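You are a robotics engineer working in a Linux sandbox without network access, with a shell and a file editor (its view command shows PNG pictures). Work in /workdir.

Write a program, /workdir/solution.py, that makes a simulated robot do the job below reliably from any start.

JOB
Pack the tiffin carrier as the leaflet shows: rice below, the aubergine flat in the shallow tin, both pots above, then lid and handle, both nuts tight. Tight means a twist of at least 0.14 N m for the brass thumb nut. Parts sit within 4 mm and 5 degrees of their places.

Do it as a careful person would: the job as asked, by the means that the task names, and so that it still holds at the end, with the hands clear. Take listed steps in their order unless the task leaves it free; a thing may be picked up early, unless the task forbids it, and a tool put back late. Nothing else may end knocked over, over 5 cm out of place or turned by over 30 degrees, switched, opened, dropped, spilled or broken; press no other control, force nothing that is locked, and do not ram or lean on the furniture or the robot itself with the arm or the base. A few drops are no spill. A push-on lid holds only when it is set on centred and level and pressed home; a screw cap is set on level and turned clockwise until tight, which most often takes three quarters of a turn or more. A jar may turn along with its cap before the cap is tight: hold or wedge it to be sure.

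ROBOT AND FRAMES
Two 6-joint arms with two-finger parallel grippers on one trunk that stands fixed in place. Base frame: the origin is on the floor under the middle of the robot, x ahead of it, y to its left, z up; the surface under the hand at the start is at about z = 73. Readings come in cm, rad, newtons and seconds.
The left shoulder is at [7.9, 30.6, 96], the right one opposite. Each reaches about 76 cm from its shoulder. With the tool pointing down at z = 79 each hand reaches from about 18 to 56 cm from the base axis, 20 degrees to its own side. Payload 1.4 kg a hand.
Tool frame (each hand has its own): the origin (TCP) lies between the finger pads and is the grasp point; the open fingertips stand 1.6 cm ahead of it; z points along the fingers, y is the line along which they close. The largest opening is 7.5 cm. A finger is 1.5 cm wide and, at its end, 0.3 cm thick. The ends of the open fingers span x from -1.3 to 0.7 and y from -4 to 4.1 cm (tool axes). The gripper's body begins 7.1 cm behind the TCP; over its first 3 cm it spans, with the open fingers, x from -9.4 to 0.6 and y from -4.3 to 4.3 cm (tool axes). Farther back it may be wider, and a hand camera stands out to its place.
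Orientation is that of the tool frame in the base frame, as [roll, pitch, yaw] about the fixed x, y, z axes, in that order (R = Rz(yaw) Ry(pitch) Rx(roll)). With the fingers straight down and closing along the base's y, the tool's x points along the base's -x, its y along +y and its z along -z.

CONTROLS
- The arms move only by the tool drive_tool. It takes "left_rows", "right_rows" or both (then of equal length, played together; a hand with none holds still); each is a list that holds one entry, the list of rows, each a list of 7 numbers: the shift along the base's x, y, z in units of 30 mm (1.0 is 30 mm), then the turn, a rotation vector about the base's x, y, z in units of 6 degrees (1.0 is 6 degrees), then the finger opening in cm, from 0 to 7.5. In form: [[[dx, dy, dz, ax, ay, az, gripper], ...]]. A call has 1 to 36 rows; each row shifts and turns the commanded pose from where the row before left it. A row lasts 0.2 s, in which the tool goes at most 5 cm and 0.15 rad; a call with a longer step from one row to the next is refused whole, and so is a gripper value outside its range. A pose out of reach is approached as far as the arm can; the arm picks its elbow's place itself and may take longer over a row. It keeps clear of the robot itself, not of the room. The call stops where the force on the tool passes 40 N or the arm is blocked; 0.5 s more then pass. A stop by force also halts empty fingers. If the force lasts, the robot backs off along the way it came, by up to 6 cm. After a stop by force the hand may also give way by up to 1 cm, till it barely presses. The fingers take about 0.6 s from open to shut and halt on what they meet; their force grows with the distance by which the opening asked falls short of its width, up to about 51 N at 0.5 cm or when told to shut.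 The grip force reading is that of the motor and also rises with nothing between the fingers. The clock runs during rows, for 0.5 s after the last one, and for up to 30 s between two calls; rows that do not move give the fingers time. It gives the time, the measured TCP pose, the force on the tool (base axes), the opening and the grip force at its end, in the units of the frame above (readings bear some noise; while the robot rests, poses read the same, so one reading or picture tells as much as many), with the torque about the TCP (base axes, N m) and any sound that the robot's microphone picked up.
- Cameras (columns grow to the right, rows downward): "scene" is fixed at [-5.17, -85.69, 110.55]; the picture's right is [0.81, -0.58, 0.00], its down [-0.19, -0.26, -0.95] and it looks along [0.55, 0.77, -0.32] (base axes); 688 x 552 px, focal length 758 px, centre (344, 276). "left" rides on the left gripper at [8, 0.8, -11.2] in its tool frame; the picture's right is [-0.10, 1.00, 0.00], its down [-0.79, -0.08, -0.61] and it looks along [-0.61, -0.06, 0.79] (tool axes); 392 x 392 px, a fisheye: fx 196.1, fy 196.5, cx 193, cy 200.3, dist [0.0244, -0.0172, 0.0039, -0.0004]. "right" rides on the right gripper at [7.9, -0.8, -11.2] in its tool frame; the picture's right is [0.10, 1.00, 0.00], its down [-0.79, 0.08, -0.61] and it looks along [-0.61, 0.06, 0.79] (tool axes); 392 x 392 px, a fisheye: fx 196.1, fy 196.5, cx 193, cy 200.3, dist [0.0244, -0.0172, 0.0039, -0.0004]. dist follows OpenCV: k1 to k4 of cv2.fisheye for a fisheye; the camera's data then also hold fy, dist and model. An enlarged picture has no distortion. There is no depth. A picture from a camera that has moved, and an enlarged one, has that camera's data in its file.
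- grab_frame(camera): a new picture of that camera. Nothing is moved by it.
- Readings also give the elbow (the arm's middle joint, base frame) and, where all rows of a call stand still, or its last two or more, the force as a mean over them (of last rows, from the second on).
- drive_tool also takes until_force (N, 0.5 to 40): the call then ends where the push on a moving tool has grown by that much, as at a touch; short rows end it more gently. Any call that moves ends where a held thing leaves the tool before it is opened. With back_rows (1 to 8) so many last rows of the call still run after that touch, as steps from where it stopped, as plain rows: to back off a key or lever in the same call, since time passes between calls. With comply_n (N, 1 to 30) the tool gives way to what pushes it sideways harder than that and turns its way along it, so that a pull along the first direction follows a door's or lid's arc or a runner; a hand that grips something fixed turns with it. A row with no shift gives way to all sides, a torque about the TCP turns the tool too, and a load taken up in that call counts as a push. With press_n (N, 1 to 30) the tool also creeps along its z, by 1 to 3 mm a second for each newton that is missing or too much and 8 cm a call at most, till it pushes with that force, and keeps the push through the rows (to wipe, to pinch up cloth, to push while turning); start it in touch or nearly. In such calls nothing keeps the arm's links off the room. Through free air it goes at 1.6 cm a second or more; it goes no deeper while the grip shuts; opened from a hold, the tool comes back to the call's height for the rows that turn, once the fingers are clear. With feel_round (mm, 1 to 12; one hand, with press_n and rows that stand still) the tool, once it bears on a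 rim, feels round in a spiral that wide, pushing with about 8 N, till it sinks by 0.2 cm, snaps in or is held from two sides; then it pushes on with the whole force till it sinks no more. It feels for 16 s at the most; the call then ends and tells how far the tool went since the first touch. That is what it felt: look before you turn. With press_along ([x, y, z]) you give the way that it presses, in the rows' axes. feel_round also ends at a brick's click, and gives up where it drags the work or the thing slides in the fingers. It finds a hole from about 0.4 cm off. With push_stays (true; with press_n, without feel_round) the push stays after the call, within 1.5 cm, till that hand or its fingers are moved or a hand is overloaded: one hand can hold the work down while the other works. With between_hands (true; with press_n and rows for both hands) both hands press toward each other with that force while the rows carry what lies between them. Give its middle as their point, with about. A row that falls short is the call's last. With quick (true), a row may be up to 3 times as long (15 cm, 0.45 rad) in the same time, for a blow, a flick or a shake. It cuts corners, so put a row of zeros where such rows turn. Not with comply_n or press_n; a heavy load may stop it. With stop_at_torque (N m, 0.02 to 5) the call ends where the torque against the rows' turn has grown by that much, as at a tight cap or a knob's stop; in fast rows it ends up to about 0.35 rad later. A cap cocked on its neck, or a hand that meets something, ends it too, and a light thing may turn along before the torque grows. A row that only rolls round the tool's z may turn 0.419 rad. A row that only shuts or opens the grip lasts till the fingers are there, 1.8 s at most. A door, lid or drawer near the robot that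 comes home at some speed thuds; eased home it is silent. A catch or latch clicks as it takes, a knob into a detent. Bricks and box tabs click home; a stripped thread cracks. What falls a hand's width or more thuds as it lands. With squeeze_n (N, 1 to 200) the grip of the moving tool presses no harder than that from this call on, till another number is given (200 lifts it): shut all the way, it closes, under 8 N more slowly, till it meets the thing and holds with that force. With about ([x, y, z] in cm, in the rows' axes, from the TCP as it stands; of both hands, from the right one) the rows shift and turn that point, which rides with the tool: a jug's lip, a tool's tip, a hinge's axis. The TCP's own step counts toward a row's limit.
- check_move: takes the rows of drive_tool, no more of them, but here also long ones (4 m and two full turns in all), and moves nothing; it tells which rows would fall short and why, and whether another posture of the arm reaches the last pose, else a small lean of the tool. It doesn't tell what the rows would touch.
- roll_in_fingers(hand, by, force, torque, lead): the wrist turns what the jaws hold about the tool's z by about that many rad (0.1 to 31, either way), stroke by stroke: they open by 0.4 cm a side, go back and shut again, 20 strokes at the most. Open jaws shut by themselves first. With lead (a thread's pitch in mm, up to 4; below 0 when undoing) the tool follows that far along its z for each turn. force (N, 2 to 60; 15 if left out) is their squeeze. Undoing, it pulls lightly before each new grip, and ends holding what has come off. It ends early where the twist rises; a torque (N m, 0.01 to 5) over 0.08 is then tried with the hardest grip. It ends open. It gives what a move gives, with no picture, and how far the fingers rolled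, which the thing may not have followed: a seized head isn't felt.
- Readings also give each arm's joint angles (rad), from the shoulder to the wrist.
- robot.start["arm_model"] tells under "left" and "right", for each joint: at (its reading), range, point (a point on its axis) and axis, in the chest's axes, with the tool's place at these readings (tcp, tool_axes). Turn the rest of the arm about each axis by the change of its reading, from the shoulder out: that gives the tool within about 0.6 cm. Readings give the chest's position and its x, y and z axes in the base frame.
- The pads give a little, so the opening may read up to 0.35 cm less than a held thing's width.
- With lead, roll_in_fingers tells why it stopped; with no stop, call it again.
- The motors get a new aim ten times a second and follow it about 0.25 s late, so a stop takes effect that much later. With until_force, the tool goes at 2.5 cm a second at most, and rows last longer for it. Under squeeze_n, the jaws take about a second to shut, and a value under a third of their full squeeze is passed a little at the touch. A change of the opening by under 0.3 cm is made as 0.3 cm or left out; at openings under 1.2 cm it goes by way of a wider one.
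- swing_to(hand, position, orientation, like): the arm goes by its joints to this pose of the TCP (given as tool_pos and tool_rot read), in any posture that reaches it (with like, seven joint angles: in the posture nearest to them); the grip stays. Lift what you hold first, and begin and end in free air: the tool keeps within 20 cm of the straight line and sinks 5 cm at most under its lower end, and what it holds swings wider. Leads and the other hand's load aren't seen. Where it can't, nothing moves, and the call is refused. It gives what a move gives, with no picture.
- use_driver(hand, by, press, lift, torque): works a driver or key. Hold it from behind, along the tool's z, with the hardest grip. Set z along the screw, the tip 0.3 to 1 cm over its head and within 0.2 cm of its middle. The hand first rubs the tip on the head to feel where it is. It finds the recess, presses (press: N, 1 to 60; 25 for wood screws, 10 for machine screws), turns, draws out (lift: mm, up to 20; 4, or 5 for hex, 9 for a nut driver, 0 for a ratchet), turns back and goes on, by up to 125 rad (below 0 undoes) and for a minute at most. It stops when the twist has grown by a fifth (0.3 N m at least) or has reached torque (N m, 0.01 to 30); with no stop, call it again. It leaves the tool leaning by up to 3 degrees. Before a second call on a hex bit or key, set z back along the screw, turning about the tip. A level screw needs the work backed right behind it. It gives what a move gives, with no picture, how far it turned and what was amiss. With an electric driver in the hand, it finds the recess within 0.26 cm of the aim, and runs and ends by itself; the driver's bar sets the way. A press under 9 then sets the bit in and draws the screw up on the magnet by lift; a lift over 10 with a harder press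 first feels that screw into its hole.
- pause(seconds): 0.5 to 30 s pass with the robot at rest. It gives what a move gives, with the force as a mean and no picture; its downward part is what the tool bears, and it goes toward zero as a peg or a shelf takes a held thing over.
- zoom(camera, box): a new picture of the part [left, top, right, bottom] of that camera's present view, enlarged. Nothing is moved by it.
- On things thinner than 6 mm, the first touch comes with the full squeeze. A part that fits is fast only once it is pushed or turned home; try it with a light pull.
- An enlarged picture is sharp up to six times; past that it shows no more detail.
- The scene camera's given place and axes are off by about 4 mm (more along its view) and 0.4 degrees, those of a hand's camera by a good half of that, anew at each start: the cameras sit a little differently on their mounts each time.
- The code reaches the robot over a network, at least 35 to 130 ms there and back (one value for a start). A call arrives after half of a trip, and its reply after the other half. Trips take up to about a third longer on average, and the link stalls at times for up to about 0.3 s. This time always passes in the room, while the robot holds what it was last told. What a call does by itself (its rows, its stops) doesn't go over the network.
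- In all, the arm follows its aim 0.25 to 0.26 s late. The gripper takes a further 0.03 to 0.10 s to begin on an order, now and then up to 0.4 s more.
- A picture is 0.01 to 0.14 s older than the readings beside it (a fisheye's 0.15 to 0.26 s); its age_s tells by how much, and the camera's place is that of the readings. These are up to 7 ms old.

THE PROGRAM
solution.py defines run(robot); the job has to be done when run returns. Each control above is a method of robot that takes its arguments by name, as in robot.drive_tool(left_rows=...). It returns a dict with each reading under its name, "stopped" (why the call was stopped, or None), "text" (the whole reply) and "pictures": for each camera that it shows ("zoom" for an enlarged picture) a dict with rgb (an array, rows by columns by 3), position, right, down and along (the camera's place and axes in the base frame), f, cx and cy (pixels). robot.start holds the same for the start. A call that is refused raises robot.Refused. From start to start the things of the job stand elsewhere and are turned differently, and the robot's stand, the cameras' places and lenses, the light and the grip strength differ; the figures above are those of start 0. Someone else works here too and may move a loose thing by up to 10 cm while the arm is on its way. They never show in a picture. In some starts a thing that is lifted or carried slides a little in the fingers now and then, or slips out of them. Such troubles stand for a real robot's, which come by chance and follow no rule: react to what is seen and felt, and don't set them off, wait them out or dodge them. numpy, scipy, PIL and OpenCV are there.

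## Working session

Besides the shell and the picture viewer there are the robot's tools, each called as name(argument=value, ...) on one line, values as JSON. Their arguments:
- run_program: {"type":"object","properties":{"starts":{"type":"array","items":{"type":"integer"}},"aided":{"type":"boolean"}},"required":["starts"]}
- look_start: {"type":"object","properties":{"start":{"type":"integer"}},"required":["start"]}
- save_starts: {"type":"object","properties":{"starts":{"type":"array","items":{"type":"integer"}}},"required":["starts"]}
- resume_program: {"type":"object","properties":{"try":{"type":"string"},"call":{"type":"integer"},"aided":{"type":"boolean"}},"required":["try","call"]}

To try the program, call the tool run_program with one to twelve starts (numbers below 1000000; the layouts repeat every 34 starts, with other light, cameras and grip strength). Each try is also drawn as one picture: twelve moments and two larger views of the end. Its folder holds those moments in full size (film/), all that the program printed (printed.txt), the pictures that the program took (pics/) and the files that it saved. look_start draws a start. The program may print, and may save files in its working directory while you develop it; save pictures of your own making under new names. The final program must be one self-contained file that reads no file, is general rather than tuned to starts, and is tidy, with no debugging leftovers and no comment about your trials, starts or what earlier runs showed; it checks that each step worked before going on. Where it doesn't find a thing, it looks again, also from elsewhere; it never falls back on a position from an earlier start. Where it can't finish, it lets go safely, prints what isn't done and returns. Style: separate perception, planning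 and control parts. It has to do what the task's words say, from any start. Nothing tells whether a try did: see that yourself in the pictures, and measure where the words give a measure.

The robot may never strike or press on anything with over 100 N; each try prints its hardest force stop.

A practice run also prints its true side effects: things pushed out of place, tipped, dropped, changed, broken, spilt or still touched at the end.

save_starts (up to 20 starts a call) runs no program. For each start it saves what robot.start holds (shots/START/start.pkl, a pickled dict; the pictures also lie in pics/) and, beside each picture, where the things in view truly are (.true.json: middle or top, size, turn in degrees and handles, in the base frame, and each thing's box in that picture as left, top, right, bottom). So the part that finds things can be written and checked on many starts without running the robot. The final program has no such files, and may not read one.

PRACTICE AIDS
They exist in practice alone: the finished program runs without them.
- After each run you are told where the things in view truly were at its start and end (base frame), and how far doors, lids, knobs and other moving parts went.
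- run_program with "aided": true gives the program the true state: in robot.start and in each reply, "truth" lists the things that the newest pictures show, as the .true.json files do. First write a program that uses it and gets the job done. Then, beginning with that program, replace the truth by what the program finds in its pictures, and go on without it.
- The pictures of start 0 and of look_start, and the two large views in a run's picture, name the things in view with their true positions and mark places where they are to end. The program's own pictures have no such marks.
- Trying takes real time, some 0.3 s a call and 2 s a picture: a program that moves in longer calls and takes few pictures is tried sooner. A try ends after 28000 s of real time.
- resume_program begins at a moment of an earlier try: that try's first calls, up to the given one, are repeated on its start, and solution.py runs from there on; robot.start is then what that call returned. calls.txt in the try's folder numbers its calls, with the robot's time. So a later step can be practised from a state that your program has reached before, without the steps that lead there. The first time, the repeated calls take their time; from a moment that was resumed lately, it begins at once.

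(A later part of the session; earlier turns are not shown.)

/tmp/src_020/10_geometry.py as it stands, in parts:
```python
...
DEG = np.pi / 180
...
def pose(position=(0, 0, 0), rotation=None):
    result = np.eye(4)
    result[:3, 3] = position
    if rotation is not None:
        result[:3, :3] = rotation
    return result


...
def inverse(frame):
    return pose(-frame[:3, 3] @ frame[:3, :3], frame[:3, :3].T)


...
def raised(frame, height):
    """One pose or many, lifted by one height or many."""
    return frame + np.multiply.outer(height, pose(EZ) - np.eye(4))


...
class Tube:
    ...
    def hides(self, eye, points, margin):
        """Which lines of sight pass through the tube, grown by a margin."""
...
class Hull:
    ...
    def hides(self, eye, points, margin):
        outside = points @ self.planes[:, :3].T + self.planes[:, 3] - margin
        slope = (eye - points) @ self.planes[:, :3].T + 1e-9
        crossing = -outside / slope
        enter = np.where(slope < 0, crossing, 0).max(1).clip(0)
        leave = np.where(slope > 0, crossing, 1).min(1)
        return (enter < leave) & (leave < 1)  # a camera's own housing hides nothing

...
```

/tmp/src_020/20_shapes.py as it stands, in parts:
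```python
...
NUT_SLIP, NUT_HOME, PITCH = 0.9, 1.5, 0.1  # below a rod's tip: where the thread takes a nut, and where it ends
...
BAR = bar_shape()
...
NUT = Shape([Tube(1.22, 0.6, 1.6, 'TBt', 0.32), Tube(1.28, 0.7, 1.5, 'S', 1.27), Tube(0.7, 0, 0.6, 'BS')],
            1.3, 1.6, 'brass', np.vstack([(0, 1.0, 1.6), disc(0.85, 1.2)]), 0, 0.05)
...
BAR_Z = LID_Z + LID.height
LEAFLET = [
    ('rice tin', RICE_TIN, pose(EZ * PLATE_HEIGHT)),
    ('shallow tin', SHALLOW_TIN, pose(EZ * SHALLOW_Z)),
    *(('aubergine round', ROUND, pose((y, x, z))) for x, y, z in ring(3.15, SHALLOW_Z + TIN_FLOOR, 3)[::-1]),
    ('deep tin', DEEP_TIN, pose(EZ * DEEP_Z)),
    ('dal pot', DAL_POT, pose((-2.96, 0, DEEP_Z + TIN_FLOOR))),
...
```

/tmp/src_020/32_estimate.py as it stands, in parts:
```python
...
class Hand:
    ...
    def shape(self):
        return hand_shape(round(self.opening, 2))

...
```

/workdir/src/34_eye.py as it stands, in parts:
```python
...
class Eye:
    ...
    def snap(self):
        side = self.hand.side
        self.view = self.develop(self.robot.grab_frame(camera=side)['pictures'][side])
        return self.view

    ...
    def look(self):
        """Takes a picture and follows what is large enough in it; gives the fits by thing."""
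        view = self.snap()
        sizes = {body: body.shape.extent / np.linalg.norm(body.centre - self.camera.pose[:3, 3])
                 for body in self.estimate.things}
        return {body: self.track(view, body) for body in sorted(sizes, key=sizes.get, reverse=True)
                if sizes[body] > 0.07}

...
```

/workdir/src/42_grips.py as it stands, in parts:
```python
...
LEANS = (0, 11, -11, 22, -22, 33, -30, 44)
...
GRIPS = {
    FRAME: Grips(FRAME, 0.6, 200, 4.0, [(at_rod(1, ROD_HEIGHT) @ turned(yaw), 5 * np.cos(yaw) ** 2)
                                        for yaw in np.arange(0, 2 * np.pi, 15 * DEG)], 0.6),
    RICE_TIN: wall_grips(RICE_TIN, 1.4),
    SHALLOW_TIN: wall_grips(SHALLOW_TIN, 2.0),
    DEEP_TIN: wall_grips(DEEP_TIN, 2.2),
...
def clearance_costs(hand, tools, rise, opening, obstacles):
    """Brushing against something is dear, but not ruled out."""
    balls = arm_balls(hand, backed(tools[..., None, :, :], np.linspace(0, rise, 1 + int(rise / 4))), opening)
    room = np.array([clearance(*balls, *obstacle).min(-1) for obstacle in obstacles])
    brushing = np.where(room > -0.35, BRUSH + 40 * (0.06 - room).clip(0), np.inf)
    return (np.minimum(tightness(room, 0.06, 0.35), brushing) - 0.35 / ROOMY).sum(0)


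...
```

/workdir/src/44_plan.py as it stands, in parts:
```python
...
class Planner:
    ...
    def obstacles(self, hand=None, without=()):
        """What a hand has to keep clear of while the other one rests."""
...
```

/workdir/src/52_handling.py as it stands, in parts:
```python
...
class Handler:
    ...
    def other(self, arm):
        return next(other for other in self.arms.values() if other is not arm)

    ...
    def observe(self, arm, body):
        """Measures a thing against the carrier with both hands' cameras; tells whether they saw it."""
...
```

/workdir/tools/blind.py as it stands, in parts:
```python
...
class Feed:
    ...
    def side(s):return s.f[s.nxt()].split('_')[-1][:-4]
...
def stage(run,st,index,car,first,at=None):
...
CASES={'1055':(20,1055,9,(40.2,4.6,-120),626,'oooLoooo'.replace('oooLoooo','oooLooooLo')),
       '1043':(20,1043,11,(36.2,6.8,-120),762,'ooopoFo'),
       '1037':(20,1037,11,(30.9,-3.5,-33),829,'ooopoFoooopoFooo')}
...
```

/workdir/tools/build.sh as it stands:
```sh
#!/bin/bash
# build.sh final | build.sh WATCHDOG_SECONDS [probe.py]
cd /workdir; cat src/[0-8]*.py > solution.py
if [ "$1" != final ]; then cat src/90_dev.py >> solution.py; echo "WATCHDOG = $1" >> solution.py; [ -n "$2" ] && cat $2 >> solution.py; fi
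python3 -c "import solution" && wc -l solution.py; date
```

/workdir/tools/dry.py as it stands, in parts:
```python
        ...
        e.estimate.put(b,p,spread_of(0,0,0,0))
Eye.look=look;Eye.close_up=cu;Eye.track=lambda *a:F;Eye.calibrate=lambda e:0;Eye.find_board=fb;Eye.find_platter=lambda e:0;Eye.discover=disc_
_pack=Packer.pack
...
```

```bash
tail -n 9 /tmp/d0.txt | cut -c1-200; tail -n 4 /tmp/d1.txt | cut -c1-200; sed -n '70,200p' /workdir/tools/dry.py
```

```text
       ~~~~~~~~~~~^^
  File "/workdir/src/30_fit.py", line 285, in search
    trace = self.trace()
  File "/workdir/src/30_fit.py", line 276, in trace
    trace = Trace(self.view, self.shape, self.pose, self.screens)
  File "/workdir/src/30_fit.py", line 175, in __init__
    pixels, seen = view.project(carry(placed, points))
                   ^^^^^^^^^^^^
AttributeError: 'NoneType' object has no attribute 'project'
  File "/workdir/src/30_fit.py", line 175, in __init__
    pixels, seen = view.project(carry(placed, points))
                   ^^^^^^^^^^^^
AttributeError: 'NoneType' object has no attribute 'project'
def sb(s,msg):
    Exception.__init__(s,msg)
    if 'no grip' in msg:
        b=next(b for b in PK.loose if b.name in msg);g=LEAFLET[len(PK.packed)][2];pl=PK.planner;gr=GRIPS[b.kind]
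        print('NOGRIP',b.name,b.pose[:3,3],b.pose[:3,2],[(h.side,pl.pick_costs(h,b).min(0)[:11].round(1),descent_costs(h,PK.carrier.pose@g@gr.poses,OVER_RODS-g[2,3],gr.narrow,pl.obstacles(h,[b])).min(0)[:11].round(1)) for h in PK.arms]);raise SystemExit
if not os.environ.get('GO'):Setback.__init__=sb
if V:wrapm(Planner,'watch',lambda r,s,*a:print([(t[:2,3].tolist(),round(heading(h,t)/DEG),round(np.arcsin(-t[2,0])/DEG),h.room(t).round(2).item()) for h,t in s.rests.items()]))
wrapm(Planner,'packing',lambda r,*a:CO.__setitem__(r.grip.tobytes()+r.hand.side.encode(),r.cost))
def pk(r,s,b,mv,*a):
    arm,g=s.arms[mv.hand],mv.grip
    print(f"{b.name[:4]}:{arm.side[0]}{round(np.arcsin(-g[2,0])/DEG):d}/{CO.get(g.tobytes()+arm.side.encode(),0):.1f}",end=' ');CO.clear()
_pk0=Handler.pick
def pick(s,b,*a): m.w=GRIPS[b.kind].width;return _pk0(s,b,*a)
Handler.pick=pick;wrapm(Handler,'pick',pk);wrapm(Handler,'set_down',lambda r,s,a,b,p:print('>',end=' '))
IM=[]
wrapm(Planner,'stroke',lambda r,p,h,n:print(f'S{r.goal/DEG:.0f}/{r.cost:.0f}',end=' ') if np.isfinite(r.cost) else 0)
def px(p):return np.c_[200-3.3*p[:,1],260-3.3*p[:,0]].astype('i4')
def dr(sh,p,c):cv2.polylines(IM[-1],[cv2.convexHull(px(carry(p,sh.skin())))],True,c,1,cv2.LINE_AA)
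def ds(r,s,*a):
    IM.append(np.full((260,400,3),255,'u1'));cv2.putText(IM[-1],str(n),(5,20),0,.7,(0,0,0))
    for b in s.estimate.things:dr(b.shape,b.pose,(0,0,0))
    for h in s.estimate.hands:cv2.circle(IM[-1],px(h.linkage.base[None])[0].tolist(),int(3.3*45),(200,200,200))
    if r[0] is not None:dr(FRAME,r[0],(0,0,255))
wrapm(Planner,'site',ds);wrapm(Handler,'set_down',lambda r,s,a,b,p:dr(b.shape,p,(255,0,0)) if b.shape is not FRAME else 0)
if os.environ.get('DEV'):
    exec(open('/workdir/src/90_dev.py').read());WATCHDOG=999
    if os.environ['DEV']!='1':exec(open('/workdir/'+os.environ['DEV']).read())
for n in map(int,sys.argv[1:]):
    os.makedirs(f'/tmp/dry/start{n}',exist_ok=True);os.chdir(f'/tmp/dry/start{n}')
    signal.alarm(400);TM={};TR=things(n);m=Mock(n);print(n,end=' ')
    try:run(m)
    except SystemExit:pass
    print(f'| {m.t:.0f}s {m.c}c {m.p}p',{k:round(v) for k,v in TM.items()} if V else '',flush=True)
if IM:mont(IM,'/workdir/pics/m.jpg',4)
```

```bash
cd /workdir/tools; sed -i 's/Eye.track=lambda \*a:F;/Eye.track=Eye.examine=lambda *a:F;/' dry.py; (GO=1 DEV=1 timeout 200 python3 dry.py 3 4 5 8 11 12 > /tmp/d0.txt 2>&1 &  GO=1 timeout 200 python3 dry.py 13 14 15 16 31 33 > /tmp/d1.txt 2>&1; wait); f="/tmp/d0.txt /tmp/d1.txt"; cat $f | grep -c "is packed"; cat $f | grep -oE "Trying again: .*|Gave up.*|CRASH.*" | sort | uniq -c; cat $f | tr '\n' ' ' | grep -oE "(^|p +)[0-9]+ (site|unseen)|nut:[lr]-?[0-9]+/[0-9.]+( >)?" | sed -E 's/^p +//; s/ (site|unseen)/:/; s/nut://' | tr '\n' ' '; grep -c HOOK /tmp/dry/start3/log.txt; ./build.sh 4500
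```

```text
12
3: r11/0.0 > r0/1.8 r11/1.9 4: r11/1.7 r22/2.2 5: r11/1.7 l-11/3.3 8: r90/0.0 > r11/1.6 r11/1.8 11: r11/1.7 r33/4.2 12: r0/1.7 r22/2.3 13: r11/1.6 r11/1.8 14: r11/1.7 r33/4.5 15: r11/1.7 r22/2.0 16: r11/1.6 r11/1.9 31: r11/0.0 > r11/1.7 r11/1.8 33: r11/1.7 r33/4.4 315
2622 solution.py
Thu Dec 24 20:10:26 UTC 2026
```

```bash
cd /workdir/tools; grep HOOK /tmp/dry/start3/log.txt | sort | uniq -c; cat > _a.py <<'E'
from blind import *
pk,arm,b,r=stage(*CASES['1043'][:-1]);G=GRIPS[NUT]
for _ in range(3):
    if r.side()!=arm.side:pk.other(arm).eye.look()
    n=r.n;arm.eye.snap();r.n=n;pk.observe(arm,b)
T=inverse(pk.carrier.pose)@arm.hand.pose;print('lean',np.arcsin(-T[2,0])/DEG,'cam',(T@arm.hand.mount)[:3,3],'tcp',T[:3,3])
goal=LEAFLET[-1][2];tip=raised(goal,NUT_SLIP-BAR_Z)
h=BAR.hides(tip[:3,3],(tip@G.poses@arm.hand.mount)[...,:3,3].reshape(-1,3),.6).reshape(G.poses.shape[:2])
c=clearance_costs(arm.hand,(pk.carrier.pose@goal@G.poses).reshape(-1,4,4),2,G.narrow,pk.planner.obstacles(arm.hand)).reshape(h.shape)
for k in range(8):print(LEANS[k],''.join('#' if x else '.' for x in h[:,k]),''.join(str(int(min(x,9))) for x in c[:,k]))
print((goal@G.poses[:,5]@arm.hand.mount)[::3,:3,3])
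E
timeout 100 python3 _a.py
```

```text
    315     HOOK AttributeError("type object 'F' has no attribute 'spread'")
lean 35.09645404742502 cam [ 6.23  1.01 24.2 ] tcp [-6.69  0.04 19.63]
0 ........................ 002300000000000121100100
11 ........................ 009990000000000000000000
-11 ........................ 039900000000009999990993
22 ............#........... 000040000000000000000000
-22 ........................ 099900000000009999990999
33 ...........##........... 009999900000000000000000
-30 ........................ 099900000000099999990999
44 ...........##........... 009999991910001910000000
[[-20.78  -0.79  23.34]
 [-16.3  -10.01  23.34]
 [ -6.61 -13.38  23.34]
 [  2.61  -8.9   23.34]
 [  5.98   0.79  23.34]
 [  1.5   10.01  23.34]
 [ -8.19  13.38  23.34]
 [-17.41   8.9   23.34]]
```

run_program(starts=[102,106,114,115,117,118,120,127,135,1037,1043,1055], aided=true)

```text
start 102: the program ran to its end; ended at 1125 s after 842 calls; force stops 0; side effects: none; picture: runs/022_start102/film.png
truly, at the start (base frame, cm): tiffin frame middle [46.3, -7.0, 82.8], turned -90.0 degrees; rice tin middle [51.8, 13.5, 76.6], turned -90.0 degrees; shallow tin middle [34.8, 11.5, 75.7], turned -90.0 degrees; deep tin middle [51.8, -27.0, 76.6], turned -90.0 degrees; golden aubergine round middle [37.3, 30.4, 75.6], turned 106.0 degrees; golden aubergine round middle [23.9, 7.7, 75.0], turned -149.0 degrees; golden aubergine round middle [45.9, 27.2, 75.6], turned 110.0 degrees; dal pot middle [50.5, -45.2, 75.9], turned -111.0 degrees; chutney pot middle [36.7, -47.8, 75.4], turned -48.0 degrees; tiffin lid middle [35.2, -33.3, 75.5], turned 0.0 degrees; handle bar middle [24.6, -8.5, 76.7], turned 87.0 degrees; brass thumb nut middle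 [24.7, -23.7, 75.0], turned 75.0 degrees; brass thumb nut middle [25.4, -35.5, 75.0], turned 18.0 degrees; long platter middle [37.8, 27.2, 74.5], turned -90.0 degrees; red towel middle [57.1, 42.8, 75.5], its own corners [[66.4, 35.6, 73.1], [55.7, 44.8, 73.1], [52.1, 36.2, 73.1], [65.2, 47.2, 73.1]], 21% lying open; green styling board middle [41.3, -7.0, 73.6], turned -90.0 degrees
truly, at the end (base frame, cm): tiffin frame middle [37.2, -6.5, 82.8], turned -61.0 degrees; rice tin middle [37.2, -6.4, 77.1], turned -61.0 degrees; shallow tin middle [37.1, -6.4, 81.0], turned -62.0 degrees; deep tin middle [37.1, -6.5, 84.9], turned -61.0 degrees; golden aubergine round middle [39.9, -5.2, 80.7], turned 60.0 degrees; golden aubergine round middle [34.6, -4.8, 80.7], turned 90.0 degrees; golden aubergine round middle [37.1, -9.5, 80.7], turned 4.0 degrees; dal pot middle [35.9, -3.9, 84.6], turned 114.0 degrees; chutney pot middle [38.5, -9.2, 84.6], turned 20.0 degrees; tiffin lid middle [37.0, -6.6, 88.0], turned -16.0 degrees; handle bar middle [37.1, -6.6, 91.9], turned -61.0 degrees; brass thumb nut middle [33.6, 0.0, 90.7], turned 1.0 degrees; brass thumb nut middle [40.7, -12.9, 90.7], turned 4.0 degrees; long platter middle [37.8, 27.2, 74.5], turned -90.0 degrees; green styling board middle [41.3, -7.0, 73.6], turned -90.0 degrees; red towel middle [57.1, 42.8, 75.5], its own corners [[66.4, 35.6, 73.1], [55.7, 44.8, 73.1], [52.1, 36.2, 73.1], [65.2, 47.2, 73.1]], 21% lying open
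Trying again: the rice tin is not where it was
The carrier is packed, and both nuts are tight.

start 106: the program ran to its end; ended at 1187 s after 896 calls; force stops 0; side effects: none; picture: runs/022_start106/film.png
truly, at the start (base frame, cm): tiffin frame middle [51.2, 2.2, 82.8], turned -91.0 degrees; rice tin middle [56.9, 22.6, 76.6], turned -91.0 degrees; shallow tin middle [39.9, 20.8, 75.7], turned -91.0 degrees; deep tin middle [56.5, -17.9, 76.6], turned -91.0 degrees; golden aubergine round middle [28.7, 28.6, 75.0], turned -101.0 degrees; golden aubergine round middle [43.0, 36.4, 75.6], turned 9.0 degrees; golden aubergine round middle [51.1, 36.4, 75.6], turned 109.0 degrees; dal pot middle [63.3, -36.6, 75.9], turned 163.0 degrees; chutney pot middle [40.7, -28.4, 75.9], turned -39.0 degrees; tiffin lid middle [39.0, -15.2, 75.5], turned -91.0 degrees; handle bar middle [35.7, 2.3, 76.7], turned -91.0 degrees; brass thumb nut middle [29.6, -17.5, 75.0], turned -155.0 degrees; brass thumb nut middle [30.3, -34.5, 75.0], turned -6.0 degrees; green styling board middle [46.2, 2.2, 73.6], turned -91.0 degrees; long platter middle [43.0, 36.5, 74.5], turned -91.0 degrees
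truly, at the end (base frame, cm): tiffin frame middle [34.4, 3.0, 82.8], turned -123.0 degrees; rice tin middle [34.3, 3.1, 77.1], turned -123.0 degrees; shallow tin middle [34.4, 2.9, 81.0], turned -122.0 degrees; deep tin middle [34.5, 3.0, 84.9], turned -123.0 degrees; tiffin lid middle [34.4, 3.0, 88.0], turned -64.0 degrees; handle bar middle [34.4, 3.0, 91.9], turned -122.0 degrees; brass thumb nut middle [38.4, 9.2, 90.7], turned 144.0 degrees; brass thumb nut middle [30.4, -3.3, 90.7], turned 129.0 degrees; long platter middle [43.0, 36.5, 74.5], turned -91.0 degrees; green styling board middle [46.2, 2.2, 73.6], turned -91.0 degrees
Trying again: the handle is not where it was
Trying again: the arm fell short
The carrier is packed, and both nuts are tight.

start 114: the program ran to its end; ended at 1207 s after 893 calls; force stops 0; side effects: none; picture: runs/022_start114/film.png
truly, at the start (base frame, cm): tiffin frame middle [51.3, 3.0, 82.8], turned -90.0 degrees; rice tin middle [56.8, 23.5, 76.6], turned -90.0 degrees; shallow tin middle [39.8, 21.5, 75.7], turned -90.0 degrees; deep tin middle [56.8, -17.0, 76.6], turned -90.0 degrees; golden aubergine round middle [34.7, 41.8, 75.3], turned -173.0 degrees; golden aubergine round middle [43.1, 42.2, 75.1], turned -7.0 degrees; golden aubergine round middle [50.9, 37.2, 75.6], turned 110.0 degrees; dal pot middle [64.2, -33.5, 75.9], turned 49.0 degrees; chutney pot middle [39.6, -36.9, 75.7], turned 42.0 degrees; tiffin lid middle [39.3, -14.5, 75.5], turned -90.0 degrees; handle bar middle [29.0, 16.6, 76.7], turned -90.0 degrees; brass thumb nut middle [52.5, -37.8, 73.8], turned -153.0 degrees; brass thumb nut middle [28.9, -13.1, 75.0], turned -116.0 degrees; green styling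 board middle [46.3, 3.0, 73.6], turned -90.0 degrees; long platter middle [42.8, 37.2, 74.5], turned -90.0 degrees
truly, at the end (base frame, cm): tiffin frame middle [34.1, 1.0, 82.8], turned -126.0 degrees; rice tin middle [34.0, 1.1, 77.1], turned -127.0 degrees; shallow tin middle [34.1, 1.0, 81.0], turned -126.0 degrees; deep tin middle [34.1, 1.1, 84.9], turned -126.0 degrees; tiffin lid middle [34.2, 1.1, 88.0], turned -66.0 degrees; handle bar middle [33.9, 1.0, 91.9], turned -126.0 degrees; brass thumb nut middle [38.5, 7.0, 90.7], turned -23.0 degrees; brass thumb nut middle [29.7, -4.9, 90.7], turned 74.0 degrees; long platter middle [42.8, 37.2, 74.5], turned -90.0 degrees; green styling board middle [46.3, 3.0, 73.6], turned -90.0 degrees
Trying again: the aubergine round hangs askew in the fingers
The carrier is packed, and both nuts are tight.

start 115: the program ran to its end; ended at 1154 s after 862 calls; force stops 0; side effects: none; picture: runs/022_start115/film.png
truly, at the start (base frame, cm): tiffin frame middle [45.8, -5.7, 82.8], turned 179.0 degrees; rice tin middle [51.6, 16.7, 76.6], turned -90.0 degrees; shallow tin middle [34.6, 14.5, 75.7], turned -90.0 degrees; deep tin middle [52.0, -23.8, 76.6], turned -90.0 degrees; golden aubergine round middle [23.4, 31.5, 75.3], turned -27.0 degrees; golden aubergine round middle [37.5, 30.2, 75.6], turned 10.0 degrees; golden aubergine round middle [45.6, 30.3, 75.6], turned 110.0 degrees; dal pot middle [57.6, -44.0, 75.5], turned -131.0 degrees; chutney pot middle [35.0, -40.2, 75.9], turned 28.0 degrees; tiffin lid middle [27.7, -17.3, 75.5], turned 163.0 degrees; handle bar middle [24.7, 13.9, 76.7], turned 97.0 degrees; brass thumb nut middle [40.0, -21.9, 75.0], turned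 22.0 degrees; brass thumb nut middle [26.5, -33.4, 75.0], turned 35.0 degrees; green styling board middle [41.3, -3.9, 73.6], turned -90.0 degrees; long platter middle [37.5, 30.2, 74.5], turned -90.0 degrees
truly, at the end (base frame, cm): tiffin frame middle [31.7, -3.4, 82.8], turned 150.0 degrees; rice tin middle [31.6, -3.3, 77.1], turned -30.0 degrees; shallow tin middle [31.7, -3.4, 81.0], turned -30.0 degrees; deep tin middle [31.6, -3.4, 84.9], turned -30.0 degrees; tiffin lid middle [31.7, -3.5, 88.0], turned -17.0 degrees; handle bar middle [31.7, -3.3, 91.9], turned 150.0 degrees; brass thumb nut middle [25.3, 0.3, 90.7], turned 58.0 degrees; brass thumb nut middle [38.0, -7.1, 90.7], turned -8.0 degrees; long platter middle [37.5, 30.2, 74.5], turned -90.0 degrees; green styling board middle [41.3, -3.9, 73.6], turned -90.0 degrees; red towel middle [57.1, 47.8, 75.5], its own corners [[66.4, 40.6, 73.1], [55.7, 49.8, 73.1], [52.1, 41.2, 73.1], [65.2, 52.2, 73.1]], 21% lying open
The carrier is packed, and both nuts are tight.

start 117: the program ran to its end; ended at 490 s after 383 calls; force stops 0; side effects: tf bhaja3 is still touched; picture: runs/022_start117/film.png
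truly, at the start (base frame, cm): tiffin frame middle [52.5, 16.1, 82.8], turned -90.0 degrees; rice tin middle [55.3, 35.7, 76.6], turned -90.0 degrees; shallow tin middle [33.9, 34.4, 75.7], turned 156.0 degrees; deep tin middle [56.7, -6.6, 76.6], turned 80.0 degrees; golden aubergine round middle [38.8, 54.8, 74.9], turned 58.0 degrees; golden aubergine round middle [47.1, 49.1, 75.6], turned 109.0 degrees; golden aubergine round middle [55.2, 49.8, 75.4], turned 23.0 degrees; dal pot middle [57.7, -29.9, 74.7], turned 15.0 degrees; chutney pot middle [41.9, -20.0, 75.9], turned -132.0 degrees; tiffin lid middle [37.7, -2.3, 75.5], turned -90.0 degrees; handle bar middle [37.9, 15.4, 76.7], turned 93.0 degrees; brass thumb nut middle [34.8, -25.1, 74.0], turned 76.0 degrees; brass thumb nut middle [32.7, -18.6, 75.0], turned 87.0 degrees; green styling board middle [44.8, 15.2, 73.6], turned -90.0 degrees; long platter middle [41.4, 49.4, 74.5], turned -90.0 degrees
truly, at the end (base frame, cm): tiffin frame middle [32.7, -4.1, 82.8], turned -61.0 degrees; rice tin middle [32.6, -4.1, 77.1], turned 119.0 degrees; shallow tin middle [32.6, -4.1, 81.0], turned 120.0 degrees; deep tin middle [56.7, -6.6, 76.6], turned 80.0 degrees; golden aubergine round middle [33.1, -7.3, 80.7], turned -101.0 degrees; golden aubergine round middle [30.1, -2.9, 80.7], turned 52.0 degrees; golden aubergine round middle [35.3, -2.4, 81.5], turned 57.0 degrees; dal pot middle [57.7, -29.9, 74.7], turned 15.0 degrees; chutney pot middle [41.9, -20.0, 75.9], turned -132.0 degrees; tiffin lid middle [43.8, -31.7, 74.3], turned -135.0 degrees; handle bar middle [37.9, 15.4, 76.7], turned 93.0 degrees; brass thumb nut middle [34.8, -25.1, 74.0], turned 76.0 degrees; brass thumb nut middle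 [32.7, -18.6, 75.0], turned 87.0 degrees; green styling board middle [44.8, 15.2, 73.6], turned -90.0 degrees
Trying again: the aubergine round hangs askew in the fingers
Trying again: there is no clear way
Trying again: there is no clear way
Trying again: there is no clear way
Trying again: there is no clear way
Trying again: there is no clear way
Trying again: there is no clear way
Trying again: there is no clear way
Trying again: there is no clear way
Trying again: there is no clear way
Trying again: there is no clear way
Trying again: there is no clear way
Trying again: there is no clear way
Trying again: there is no clear way
Trying again: there is no clear way
Trying again: there is no clear way
Gave up (there is no clear way). Not done: aubergine round, deep tin, dal pot, chutney pot, lid, handle, nut, nut.

start 118: the program ran to its end; ended at 1179 s after 829 calls; force stops 0; side effects: none; picture: runs/022_start118/film.png
truly, at the start (base frame, cm): tiffin frame middle [52.4, -2.4, 82.8], turned 94.0 degrees; rice tin middle [51.8, 18.5, 76.6], turned -90.0 degrees; shallow tin middle [34.8, 16.5, 75.7], turned -90.0 degrees; deep tin middle [51.8, -22.0, 76.6], turned -90.0 degrees; golden aubergine round middle [28.7, 38.1, 74.8], turned -126.0 degrees; golden aubergine round middle [29.1, 29.5, 75.6], turned 59.0 degrees; golden aubergine round middle [51.7, 30.6, 75.4], turned 92.0 degrees; dal pot middle [55.7, -35.8, 75.9], turned 103.0 degrees; chutney pot middle [43.7, -39.8, 75.9], turned 157.0 degrees; tiffin lid middle [34.3, -19.5, 75.5], turned -90.0 degrees; handle bar middle [26.1, -2.9, 76.7], turned 86.0 degrees; brass thumb nut middle [25.5, -34.3, 75.0], turned -95.0 degrees; brass thumb nut middle [35.9, -38.4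, 75.0], turned 106.0 degrees; long platter middle [37.8, 32.2, 74.5], turned -90.0 degrees; green styling board middle [41.3, -2.0, 73.6], turned -90.0 degrees; red towel middle [57.1, 47.8, 75.5], its own corners [[66.4, 40.6, 73.1], [55.7, 49.8, 73.1], [52.1, 41.2, 73.1], [65.2, 52.2, 73.1]], 21% lying open
truly, at the end (base frame, cm): tiffin frame middle [31.8, -4.0, 82.8], turned 151.0 degrees; rice tin middle [31.7, -3.9, 77.1], turned -29.0 degrees; shallow tin middle [31.9, -4.0, 81.0], turned -29.0 degrees; deep tin middle [31.8, -4.0, 84.9], turned -29.0 degrees; golden aubergine round middle [28.9, -4.1, 80.7], turned 151.0 degrees; golden aubergine round middle [33.5, -6.9, 80.8], turned 61.0 degrees; golden aubergine round middle [33.3, -1.3, 80.7], turned -26.0 degrees; dal pot middle [29.3, -2.6, 84.6], turned 179.0 degrees; chutney pot middle [34.2, -5.4, 84.6], turned 39.0 degrees; tiffin lid middle [31.7, -4.1, 88.0], turned -13.0 degrees; handle bar middle [31.7, -4.0, 91.9], turned 152.0 degrees; brass thumb nut middle [25.3, -0.4, 90.7], turned -81.0 degrees; brass thumb nut middle [38.3, -7.5, 90.7], turned 89.0 degrees; long platter middle [37.8, 32.2, 74.5], turned -90.0 degrees; green styling board middle [41.3, -2.0, 73.6], turned -90.0 degrees
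Trying again: the nut has moved
The carrier is packed, and both nuts are tight.

start 120: the program ran to its end; ended at 1271 s after 963 calls; force stops 0; side effects: none; picture: runs/022_start120/film.png
truly, at the start (base frame, cm): tiffin frame middle [56.3, -7.0, 82.8], turned -90.0 degrees; rice tin middle [61.8, 13.5, 76.6], turned -90.0 degrees; shallow tin middle [44.8, 11.5, 75.7], turned -90.0 degrees; deep tin middle [61.8, -27.0, 76.6], turned -90.0 degrees; golden aubergine round middle [36.9, 33.9, 74.5], turned -46.0 degrees; golden aubergine round middle [44.2, 32.2, 75.1], turned 92.0 degrees; golden aubergine round middle [55.9, 27.2, 75.6], turned 110.0 degrees; dal pot middle [59.8, -47.1, 75.6], turned -175.0 degrees; chutney pot middle [51.8, -40.5, 75.9], turned -90.0 degrees; tiffin lid middle [42.9, -26.4, 75.5], turned 47.0 degrees; handle bar middle [41.7, -6.7, 76.7], turned -117.0 degrees; brass thumb nut middle [44.3, -42.6, 75.0], turned -50.0 degrees; brass thumb nut middle [38.5, -42.4, 75.0], turned 101.0 degrees; long platter middle [47.8, 27.2, 74.5], turned -90.0 degrees; red towel middle [67.1, 42.8, 75.5], its own corners [[76.4, 35.6, 73.1], [65.7, 44.8, 73.1], [62.1, 36.2, 73.1], [75.2, 47.2, 73.1]], 21% lying open; dish cloth middle [7.9, -92.9, 91.1], its own corners [[23.2, -76.8, 91.1], [-7.1, -77.6, 91.1], [-6.8, -108.0, 91.1], [23.4, -107.2, 91.1]], 100% lying open
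truly, at the end (base frame, cm): tiffin frame middle [39.7, -8.4, 82.8], turned -61.0 degrees; rice tin middle [39.7, -8.3, 77.1], turned -61.0 degrees; shallow tin middle [39.7, -8.4, 81.0], turned -61.0 degrees; deep tin middle [39.6, -8.5, 84.9], turned -61.0 degrees; golden aubergine round middle [37.1, -6.8, 80.7], turned 113.0 degrees; golden aubergine round middle [42.5, -7.1, 80.7], turned 19.0 degrees; golden aubergine round middle [39.8, -11.7, 80.7], turned 34.0 degrees; dal pot middle [38.3, -5.8, 84.6], turned -6.0 degrees; chutney pot middle [41.1, -11.0, 84.6], turned 133.0 degrees; tiffin lid middle [39.5, -8.4, 88.0], turned 75.0 degrees; handle bar middle [39.6, -8.4, 91.9], turned 119.0 degrees; brass thumb nut middle [36.1, -1.9, 90.7], turned -6.0 degrees; brass thumb nut middle [43.3, -14.9, 90.7], turned 31.0 degrees; long platter middle [47.8, 27.2, 74.5], turned -90.0 degrees; green styling board middle [51.3, -7.0, 73.6], turned -90.0 degrees
The carrier is packed, and both nuts are tight.

start 127: the program ran to its end; ended at 1179 s after 854 calls; force stops 0; side effects: none; picture: runs/022_start127/film.png
truly, at the start (base frame, cm): tiffin frame middle [46.3, -7.0, 82.8], turned -90.0 degrees; rice tin middle [51.8, 13.5, 76.6], turned -90.0 degrees; shallow tin middle [34.8, 11.5, 75.7], turned -90.0 degrees; deep tin middle [51.8, -27.0, 76.6], turned -90.0 degrees; golden aubergine round middle [26.2, 30.3, 75.6], turned -138.0 degrees; golden aubergine round middle [36.3, 34.2, 74.5], turned -157.0 degrees; golden aubergine round middle [51.6, 26.5, 75.4], turned 4.0 degrees; dal pot middle [57.3, -41.3, 75.9], turned -40.0 degrees; chutney pot middle [28.8, -44.1, 75.9], turned 107.0 degrees; tiffin lid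 middle [34.3, -24.5, 75.5], turned -90.0 degrees; handle bar middle [30.8, -7.0, 76.7], turned -90.0 degrees; brass thumb nut middle [43.7, -43.9, 75.0], turned -11.0 degrees; brass thumb nut middle [24.6, -27.9, 75.0], turned -151.0 degrees; long platter middle [37.8, 27.2, 74.5], turned -90.0 degrees; green styling board middle [41.3, -7.0, 73.6], turned -90.0 degrees; red towel middle [57.1, 42.8, 75.5], its own corners [[66.4, 35.6, 73.1], [55.7, 44.8, 73.1], [52.1, 36.2, 73.1], [65.2, 47.2, 73.1]], 21% lying open
truly, at the end (base frame, cm): tiffin frame middle [31.9, -6.4, 82.8], turned -29.0 degrees; rice tin middle [31.9, -6.4, 77.1], turned 152.0 degrees; shallow tin middle [31.9, -6.3, 81.0], turned -28.0 degrees; deep tin middle [32.0, -6.3, 84.9], turned -29.0 degrees; golden aubergine round middle [30.4, -9.1, 80.7], turned -177.0 degrees; golden aubergine round middle [35.0, -6.4, 80.7], turned -43.0 degrees; golden aubergine round middle [30.2, -3.7, 80.7], turned -39.0 degrees; dal pot middle [34.9, -7.6, 84.6], turned -53.0 degrees; chutney pot middle [29.6, -4.6, 84.6], turned -159.0 degrees; tiffin lid middle [32.0, -6.4, 88.0], turned -119.0 degrees; handle bar middle [32.0, -6.3, 91.9], turned -29.0 degrees; brass thumb nut middle [25.4, -2.8, 90.7], turned 54.0 degrees; brass thumb nut middle [38.4, -9.9, 90.7], turned -25.0 degrees; long platter middle [37.8, 27.2, 74.5], turned -90.0 degrees; green styling board middle [41.3, -7.0, 73.6], turned -90.0 degrees
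The carrier is packed, and both nuts are tight.

start 135: the program ran to its end; ended at 1207 s after 879 calls; force stops 0; side effects: none; picture: runs/022_start135/film.png
truly, at the start (base frame, cm): tiffin frame middle [45.9, 6.5, 82.8], turned -91.0 degrees; rice tin middle [51.7, 26.9, 76.6], turned -91.0 degrees; shallow tin middle [32.1, 26.7, 75.7], turned -24.0 degrees; deep tin middle [51.0, -13.6, 76.6], turned -91.0 degrees; golden aubergine round middle [24.6, 44.7, 75.4], turned 180.0 degrees; golden aubergine round middle [38.5, 46.2, 74.9], turned -15.0 degrees; golden aubergine round middle [56.9, 40.1, 75.0], turned -116.0 degrees; dal pot middle [55.3, -33.7, 75.6], turned 165.0 degrees; chutney pot middle [36.9, -29.2, 75.9], turned -27.0 degrees; tiffin lid middle [28.7, -11.6, 75.5], turned 88.0 degrees; handle bar middle [25.5, 5.4, 76.7], turned -71.0 degrees; brass thumb nut middle [25.3, -25.3, 75.0], turned -172.0 degrees; brass thumb nut middle [47.3, -30.5, 75.0], turned 100.0 degrees; green styling board middle [40.9, 6.6, 73.6], turned -91.0 degrees; long platter middle [38.0, 40.9, 74.5], turned -91.0 degrees
truly, at the end (base frame, cm): tiffin frame middle [39.1, 7.3, 82.8], turned -121.0 degrees; rice tin middle [39.0, 7.2, 77.1], turned -121.0 degrees; shallow tin middle [39.1, 7.3, 81.0], turned 59.0 degrees; deep tin middle [39.2, 7.3, 84.9], turned -121.0 degrees; tiffin lid middle [39.2, 7.3, 88.0], turned 132.0 degrees; handle bar middle [39.1, 7.4, 91.9], turned 59.0 degrees; brass thumb nut middle [42.9, 13.6, 90.7], turned 132.0 degrees; brass thumb nut middle [35.3, 0.9, 90.7], turned 144.0 degrees; long platter middle [38.0, 40.9, 74.5], turned -91.0 degrees; green styling board middle [40.9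, 6.6, 73.6], turned -91.0 degrees
Trying again: the aubergine round hangs askew in the fingers
The carrier is packed, and both nuts are tight.

start 1037: the program ran to its end; ended at 1392 s after 964 calls; force stops 0; side effects: none; picture: runs/022_start1037/film.png
truly, at the start (base frame, cm): tiffin frame middle [46.3, 3.0, 82.8], turned -90.0 degrees; rice tin middle [51.8, 23.5, 76.6], turned -90.0 degrees; shallow tin middle [32.9, 23.4, 75.7], turned 13.0 degrees; deep tin middle [51.8, -17.0, 76.6], turned -90.0 degrees; golden aubergine round middle [27.9, 40.2, 75.6], turned -135.0 degrees; golden aubergine round middle [36.1, 37.0, 75.6], turned -64.0 degrees; golden aubergine round middle [45.9, 37.2, 75.6], turned 110.0 degrees; dal pot middle [61.3, -31.2, 75.6], turned -151.0 degrees; chutney pot middle [39.2, -36.9, 75.6], turned -60.0 degrees; tiffin lid middle [28.7, -19.3, 75.5], turned -82.0 degrees; handle bar middle [32.7, 1.7, 76.7], turned 105.0 degrees; brass thumb nut middle [28.5, -29.5, 75.0], turned 109.0 degrees; brass thumb nut middle [47.1, -37.0, 74.1], turned 162.0 degrees; green styling board middle [41.3, 3.0, 73.6], turned -90.0 degrees; long platter middle [37.8, 37.2, 74.5], turned -90.0 degrees
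truly, at the end (base frame, cm): tiffin frame middle [29.5, -4.1, 82.8], turned -28.0 degrees; rice tin middle [29.4, -4.1, 77.1], turned 153.0 degrees; shallow tin middle [29.5, -4.1, 81.0], turned -27.0 degrees; deep tin middle [29.5, -4.2, 84.9], turned -28.0 degrees; tiffin lid middle [29.6, -4.1, 88.0], turned 11.0 degrees; handle bar middle [29.6, -4.1, 91.9], turned 153.0 degrees; brass thumb nut middle [22.9, -0.6, 90.7], turned -113.0 degrees; brass thumb nut middle [36.0, -7.5, 90.7], turned -39.0 degrees; long platter middle [37.8, 37.2, 74.5], turned -90.0 degrees; green styling board middle [41.3, 3.0, 73.6], turned -90.0 degrees
Trying again: the arm fell short
Trying again: the arm fell short
Trying again: the arm fell short
Trying again: the arm fell short
Trying again: the arm fell short
Trying again: the arm fell short
The carrier is packed, and both nuts are tight.

start 1043: the program ran to its end; ended at 1318 s after 1038 calls; force stops 0; side effects: none; picture: runs/022_start1043/film.png
truly, at the start (base frame, cm): tiffin frame middle [45.8, 6.4, 82.8], turned -90.0 degrees; rice tin middle [51.2, 26.9, 76.6], turned -90.0 degrees; shallow tin middle [30.8, 25.9, 75.7], turned 154.0 degrees; deep tin middle [51.3, -13.6, 76.6], turned -90.0 degrees; golden aubergine round middle [26.1, 40.2, 75.6], turned -44.0 degrees; golden aubergine round middle [36.8, 45.9, 74.9], turned -141.0 degrees; golden aubergine round middle [45.2, 40.6, 75.6], turned 110.0 degrees; dal pot middle [52.1, -35.8, 74.7], turned -110.0 degrees; chutney pot middle [41.9, -31.2, 75.9], turned 146.0 degrees; tiffin lid middle [33.8, -11.1, 75.5], turned -90.0 degrees; handle bar middle [22.8, 4.2, 76.7], turned -88.0 degrees; brass thumb nut middle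 [30.4, -20.8, 75.0], turned 37.0 degrees; brass thumb nut middle [26.6, -28.1, 75.0], turned 143.0 degrees; green styling board middle [40.8, 6.4, 73.6], turned -90.0 degrees; long platter middle [37.2, 40.6, 74.5], turned -90.0 degrees; tiffin leaflet middle [71.7, 15.0, 86.3], turned -91.0 degrees
truly, at the end (base frame, cm): tiffin frame middle [36.6, 6.9, 82.8], turned -121.0 degrees; rice tin middle [36.5, 6.9, 77.1], turned -121.0 degrees; shallow tin middle [36.5, 7.0, 81.0], turned -121.0 degrees; deep tin middle [36.7, 6.8, 84.9], turned -121.0 degrees; tiffin lid middle [36.6, 6.8, 88.0], turned -76.0 degrees; handle bar middle [36.5, 6.8, 91.9], turned -121.0 degrees; brass thumb nut middle [32.8, 0.5, 90.7], turned 24.0 degrees; brass thumb nut middle [40.4, 13.3, 90.7], turned 150.0 degrees; long platter middle [37.2, 40.6, 74.5], turned -90.0 degrees; green styling board middle [40.8, 6.4, 73.6], turned -90.0 degrees
Trying again: the rice tin has moved
Trying again: the dal pot does not sit right
Trying again: stopped in row 7 (right hand): the held thing left the tool; the commanded pose is now the measured one
The carrier is packed, and both nuts are tight.

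start 1055: the program ran to its end; ended at 1200 s after 884 calls; force stops 0; side effects: none; picture: runs/022_start1055/film.png
truly, at the start (base frame, cm): tiffin frame middle [56.3, 8.0, 82.8], turned -90.0 degrees; rice tin middle [61.8, 28.5, 76.6], turned -90.0 degrees; shallow tin middle [37.3, 25.5, 75.7], turned 46.0 degrees; deep tin middle [61.8, -12.0, 76.6], turned -90.0 degrees; golden aubergine round middle [34.8, 45.5, 75.5], turned -146.0 degrees; golden aubergine round middle [47.5, 44.8, 75.6], turned -90.0 degrees; golden aubergine round middle [55.8, 42.2, 75.6], turned 110.0 degrees; dal pot middle [65.1, -34.8, 74.7], turned 7.0 degrees; chutney pot middle [47.9, -25.4, 75.9], turned -164.0 degrees; tiffin lid middle [44.3, -9.5, 75.5], turned -90.0 degrees; handle bar middle [38.2, 6.0, 76.7], turned -123.0 degrees; brass thumb nut middle [36.8, -24.8, 75.0], turned -16.0 degrees; brass thumb nut middle [54.4, -24.6, 75.0], turned -178.0 degrees; long platter middle [47.8, 42.2, 74.5], turned -90.0 degrees; dish cloth middle [7.9, -77.9, 91.1], its own corners [[23.2, -61.8, 91.1], [-7.0, -62.6, 91.1], [-6.8, -93.0, 91.1], [23.5, -92.2, 91.1]], 100% lying open
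truly, at the end (base frame, cm): tiffin frame middle [39.5, 6.0, 82.8], turned -124.0 degrees; rice tin middle [39.6, 6.0, 77.1], turned -124.0 degrees; shallow tin middle [39.4, 5.9, 81.0], turned -124.0 degrees; deep tin middle [39.5, 6.1, 84.9], turned -124.0 degrees; tiffin lid middle [39.4, 6.1, 88.0], turned -64.0 degrees; handle bar middle [39.5, 6.1, 91.9], turned -124.0 degrees; brass thumb nut middle [43.6, 12.1, 90.7], turned -65.0 degrees; brass thumb nut middle [35.4, -0.2, 90.7], turned -153.0 degrees; long platter middle [47.8, 42.2, 74.5], turned -90.0 degrees; green styling board middle [51.3, 8.0, 73.6], turned -90.0 degrees
The carrier is packed, and both nuts are tight.
```

```bash
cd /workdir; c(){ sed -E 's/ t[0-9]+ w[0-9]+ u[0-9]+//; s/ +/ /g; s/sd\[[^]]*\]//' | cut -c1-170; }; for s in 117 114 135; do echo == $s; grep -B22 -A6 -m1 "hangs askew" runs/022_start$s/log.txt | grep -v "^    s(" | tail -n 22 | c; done
```

```text
== 117
 p141 boar 75 fram 68 bar 74 deep 71 plat 90 roun 80 lid 66 chut 75 
 p142 roun 87 
[c301 p143] obs round rel [-0.08 -2.68 18.86] ax[ 0.7 -6.7] y89.7  TRUE [-0.07 -2.17 19.16] t9 y-66.0 F[32.7, -4.1, 82.8] -61.0 0
 p143 fram 69 roun! 55v66p0 
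 p144 boar 93 fram 64 bar 71 deep 68 plat 79 roun 84 chut 74 dal 57 
 p145 fram 59 roun 93 
[c307 p146] obs round rel [ 0.25 -2.95 9.82] ax[ 1.3 -0.3] y-89.6  TRUE [ 0.15 -2.73 9.85] t2 y-66.0 F[32.7, -4.1, 82.8] -61.0 0
 p146 fram 67 roun 77s14 
 p147 boar 91 fram 64 bar 70 deep 69 plat 82 roun 79 chut 75 dal 52 
 p148 fram 48 roun 87 
[c316 p149] obs round rel [ 0.13 -3.01 8.82] ax[ 0. -0.6] y-90.0  TRUE [-0.01 -2.85 8.85] t2 y-66.0 F[32.7, -4.1, 82.8] -61.0 0
 p149 fram 67 roun 79 
 p150 boar 85 fram 61 bar 64 deep 65 plat 81 roun! 57v79p6 chut 82 dal 53 
 p151 fram 61 ~roun 77v74p66 
[c323 p152] obs round rel [ 0.45 -3.9 6.96] ax[ 0.3 -26.2] y-89.4  TRUE [ 0.39 -2.59 6.84] t17 y-63.0 F[32.7, -4.1, 82.8] -61.0 0
[c323 p152] SETBACK the aubergine round hangs askew in the fingers
[c323 p152] STEP g []
 p152 fram 66 roun! 51v34p0 
 again True frame [32.6 -4.1 82.8] t0 err[-0.1 -0. -0. ] T0 119 -61.0
[c324 p153] discover right frame [32.6 -4.1 82.8] t0 err[-0.1 -0. -0. ] T0 | missing []
 p154 boar 84 fram 60 bar 65 deep 62 plat 82 roun! 45v65p36 chut 83 dal 53 
 p155 fram 60 roun 77 
== 114
 open6.8
 went left [35.4 42.5 81. ] hd129 ln-22 room0.53 off [0.27 0.02]
 p109 fram 66s12 roun 80 
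 p110 boar 72 plat 99 bar 66s24 roun 82 roun 81 
[c209 p111] confirm round [34.6 41.6 75.4] t29 err[-0.1 -0.2 0.1] T29
 p111 roun 78 
 p112 boar 88 plat 90 bar 59 roun 84 roun 83 
[c212 p113] confirm round [34.6 41.6 75.4] t29 err[-0.1 -0.2 0.1] T29
 grip left 0.0 -> 4.66 6.5
[c216 p113] INSERT aubergine round left [31.7 -1. 81.6] hd44 ln0 room0.58
 went left [31.7 -1. 94.4] hd44 ln0 room0.20 off [0.51 0.02]
 p113 roun 85 
 p114 boar 80 fram 63 bar 64 plat 91 deep 64 lid 81 roun 64 
 p115 fram 55 roun 74 
[c220 p116] obs round rel [-2.74 1.15 18.82] ax[-9.2 4.7] y-14.7  TRUE [-2.52 0.91 18.76] t1 y38.0 F[34.4, 1.0, 82.8] -120.0 0
[c220 p116] SETBACK the aubergine round hangs askew in the fingers
[c220 p116] STEP g []
 p116 fram 62s13 roun! 42s11v71p12 
 again True frame [34.4 0.5 82.8] t0 err[-0. -0.5 -0. ] T0 59 -120.0
[c221 p117] discover right frame [34.4 0.5 82.8] t0 err[-0. -0.5 -0. ] T0 | missing []
 p118 boar 89 fram 62 bar 64 plat 91 deep 65 lid 81 roun 68 
 p119 fram 45 roun 76 
== 135
 grip left 0.0 -> 4.77 3.9
[c175 p84] INSERT aubergine round left [37.8 10.1 81.6] hd-107 ln-1 room0.73
 went left [37.8 10.1 94.4] hd-107 ln-1 room0.27 off [0.42 0.02]
 p84 roun 88 
 p85 boar 80 fram 67 bar 72 deep 68 roun 79 lid 79 
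 p86 fram 55 roun 77 
[c179 p87] obs round rel [ 2.09 1.39 18.43] ax[4.8 3. ] y45.7  TRUE [ 2.17 1.33 18.45] t6 y44.0 F[39.0, 7.3, 82.8] -121.0 0
 p87 fram 71 roun 90 
 p88 boar 91 fram 73 bar 67 deep 63 roun 81 lid 80 
 p89 fram 73 roun 89 
[c185 p90] obs round rel [2.76 1.61 9.47] ax[ 0.4 -0. ] y44.2  TRUE [2.8 1.61 9.44] t0 y42.0 F[39.0, 7.3, 82.8] -121.0 0
 p90 fram 73 roun 79 
 p91 boar 92 fram 73 bar 67 deep 66 roun 80 lid 88 
 p92 fram 75 roun 84 
[c190 p93] obs round rel [2.7 1.61 8.69] ax[0.5 0.3] y44.1  TRUE [2.8 1.6 8.64] t0 y42.0 F[39.0, 7.3, 82.8] -121.0 0
[c190 p93] SETBACK the aubergine round hangs askew in the fingers
[c190 p93] STEP g []
 p93 fram 71 roun 85 
 again True frame [37.7 6.6 82.8] t0 err[-1.3 -0.7 0. ] T0 58 -121.0
[c191 p94] discover right frame [37.7 6.6 82.8] t0 err[-1.3 -0.7 0. ] T0 | missing []
 p95 boar 91 fram 72 bar 63 deep 66 roun 81 lid 87 
 p96 fram 78 roun 87 
```

```bash
cd /workdir; c(){ sed -E 's/ t[0-9]+ w[0-9]+ u[0-9]+//; s/ +/ /g; s/sd\[[^]]*\]//' | cut -c1-190; }; for s in 1037 106; do echo == $s; grep -B5 -A1 "fell short" runs/022_start$s/log.txt | c; done
```

```text
== 1037
[c412 p186] obs dal [28.5 23. 78. ] t3 err[1.1 0.7 0.2] T1
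 s(0.25) 0.85/3.3 0.37/1.0 0.00/0.4
[c415 p186] release dal [28.3 23.7 76. ] t1 err[ 0.9 1.4 -1.8] T1
 open7.5
[c417 p186] SHORT (row 2: the arm would meet the other arm; short by 0.8 cm and 0.0 rad)
[c417 p186] SETBACK the arm fell short
[c417 p186] STEP g []
[c417 p186] PICK dal pot left [28.3 24.1 77.3] hd-90 ln32 room0.49 cost3.0
 open7.5
[c418 p186] SHORT (row 1: the arm would meet the other arm; short by 1.5 cm and 0.0 rad)
[c418 p186] SETBACK the arm fell short
[c418 p186] STEP g []
[c418 p186] PICK dal pot left [28.1 23.2 77.3] hd61 ln34 room0.45 cost3.3
 open7.5
[c419 p186] SHORT (row 1: the arm would meet the other arm; short by 1.5 cm and 0.0 rad)
[c419 p186] SETBACK the arm fell short
[c419 p186] STEP g []
[c419 p186] PICK dal pot left [28. 24.1 77.3] hd-60 ln32 room0.28 cost3.7
 open7.5
[c420 p186] SHORT (row 1: the arm would meet the other arm; short by 1.5 cm and 0.0 rad)
[c420 p186] SETBACK the arm fell short
[c420 p186] STEP g []
[c420 p186] PICK dal pot left [28.5 24. 77.4] hd-119 ln21 room0.14 cost4.5
 open7.5
[c421 p186] SHORT (row 1: the arm would meet the other arm; short by 1.5 cm and 0.0 rad)
[c421 p186] SETBACK the arm fell short
[c421 p186] STEP g []
--
[c439 p190] SHORT (row 2: the arm would meet the other arm; short by 0.4 cm and 0.035 rad)
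[c440 p190] SHORT (row 2: the arm would meet the other arm; short by 0.4 cm and 0.035 rad)
[c441 p190] SHORT (row 2: the arm would meet the other arm; short by 0.3 cm and 0.035 rad)
 s(0.15) 0.77/6.3 0.76/6.3 0.77/6.3 0.78/6.3
[c442 p190] SHORT (row 1: the arm would meet the other arm; short by 0.4 cm and 0.017 rad)
[c442 p190] SETBACK the arm fell short
[c442 p190] STEP g []
== 106
 s(0.5) 0.86/1.2 0.67/0.8 0.66/0.8 0.65/0.8 0.66/0.8 0.65/0.9
 p313 boar 93 fram 48 bar 58 plat 65 
 p314 boar 61 fram 94 nut 66 
[c742 p315] confirm nut [ 29.6 -17.8 74.9] t0 err[ 0. -0.3 -0.1] T0
[c743 p315] SHORT (row 1: the arm would meet the other arm; short by 0.9 cm and 0.0 rad)
[c743 p315] SETBACK the arm fell short
[c743 p315] STEP g []
```

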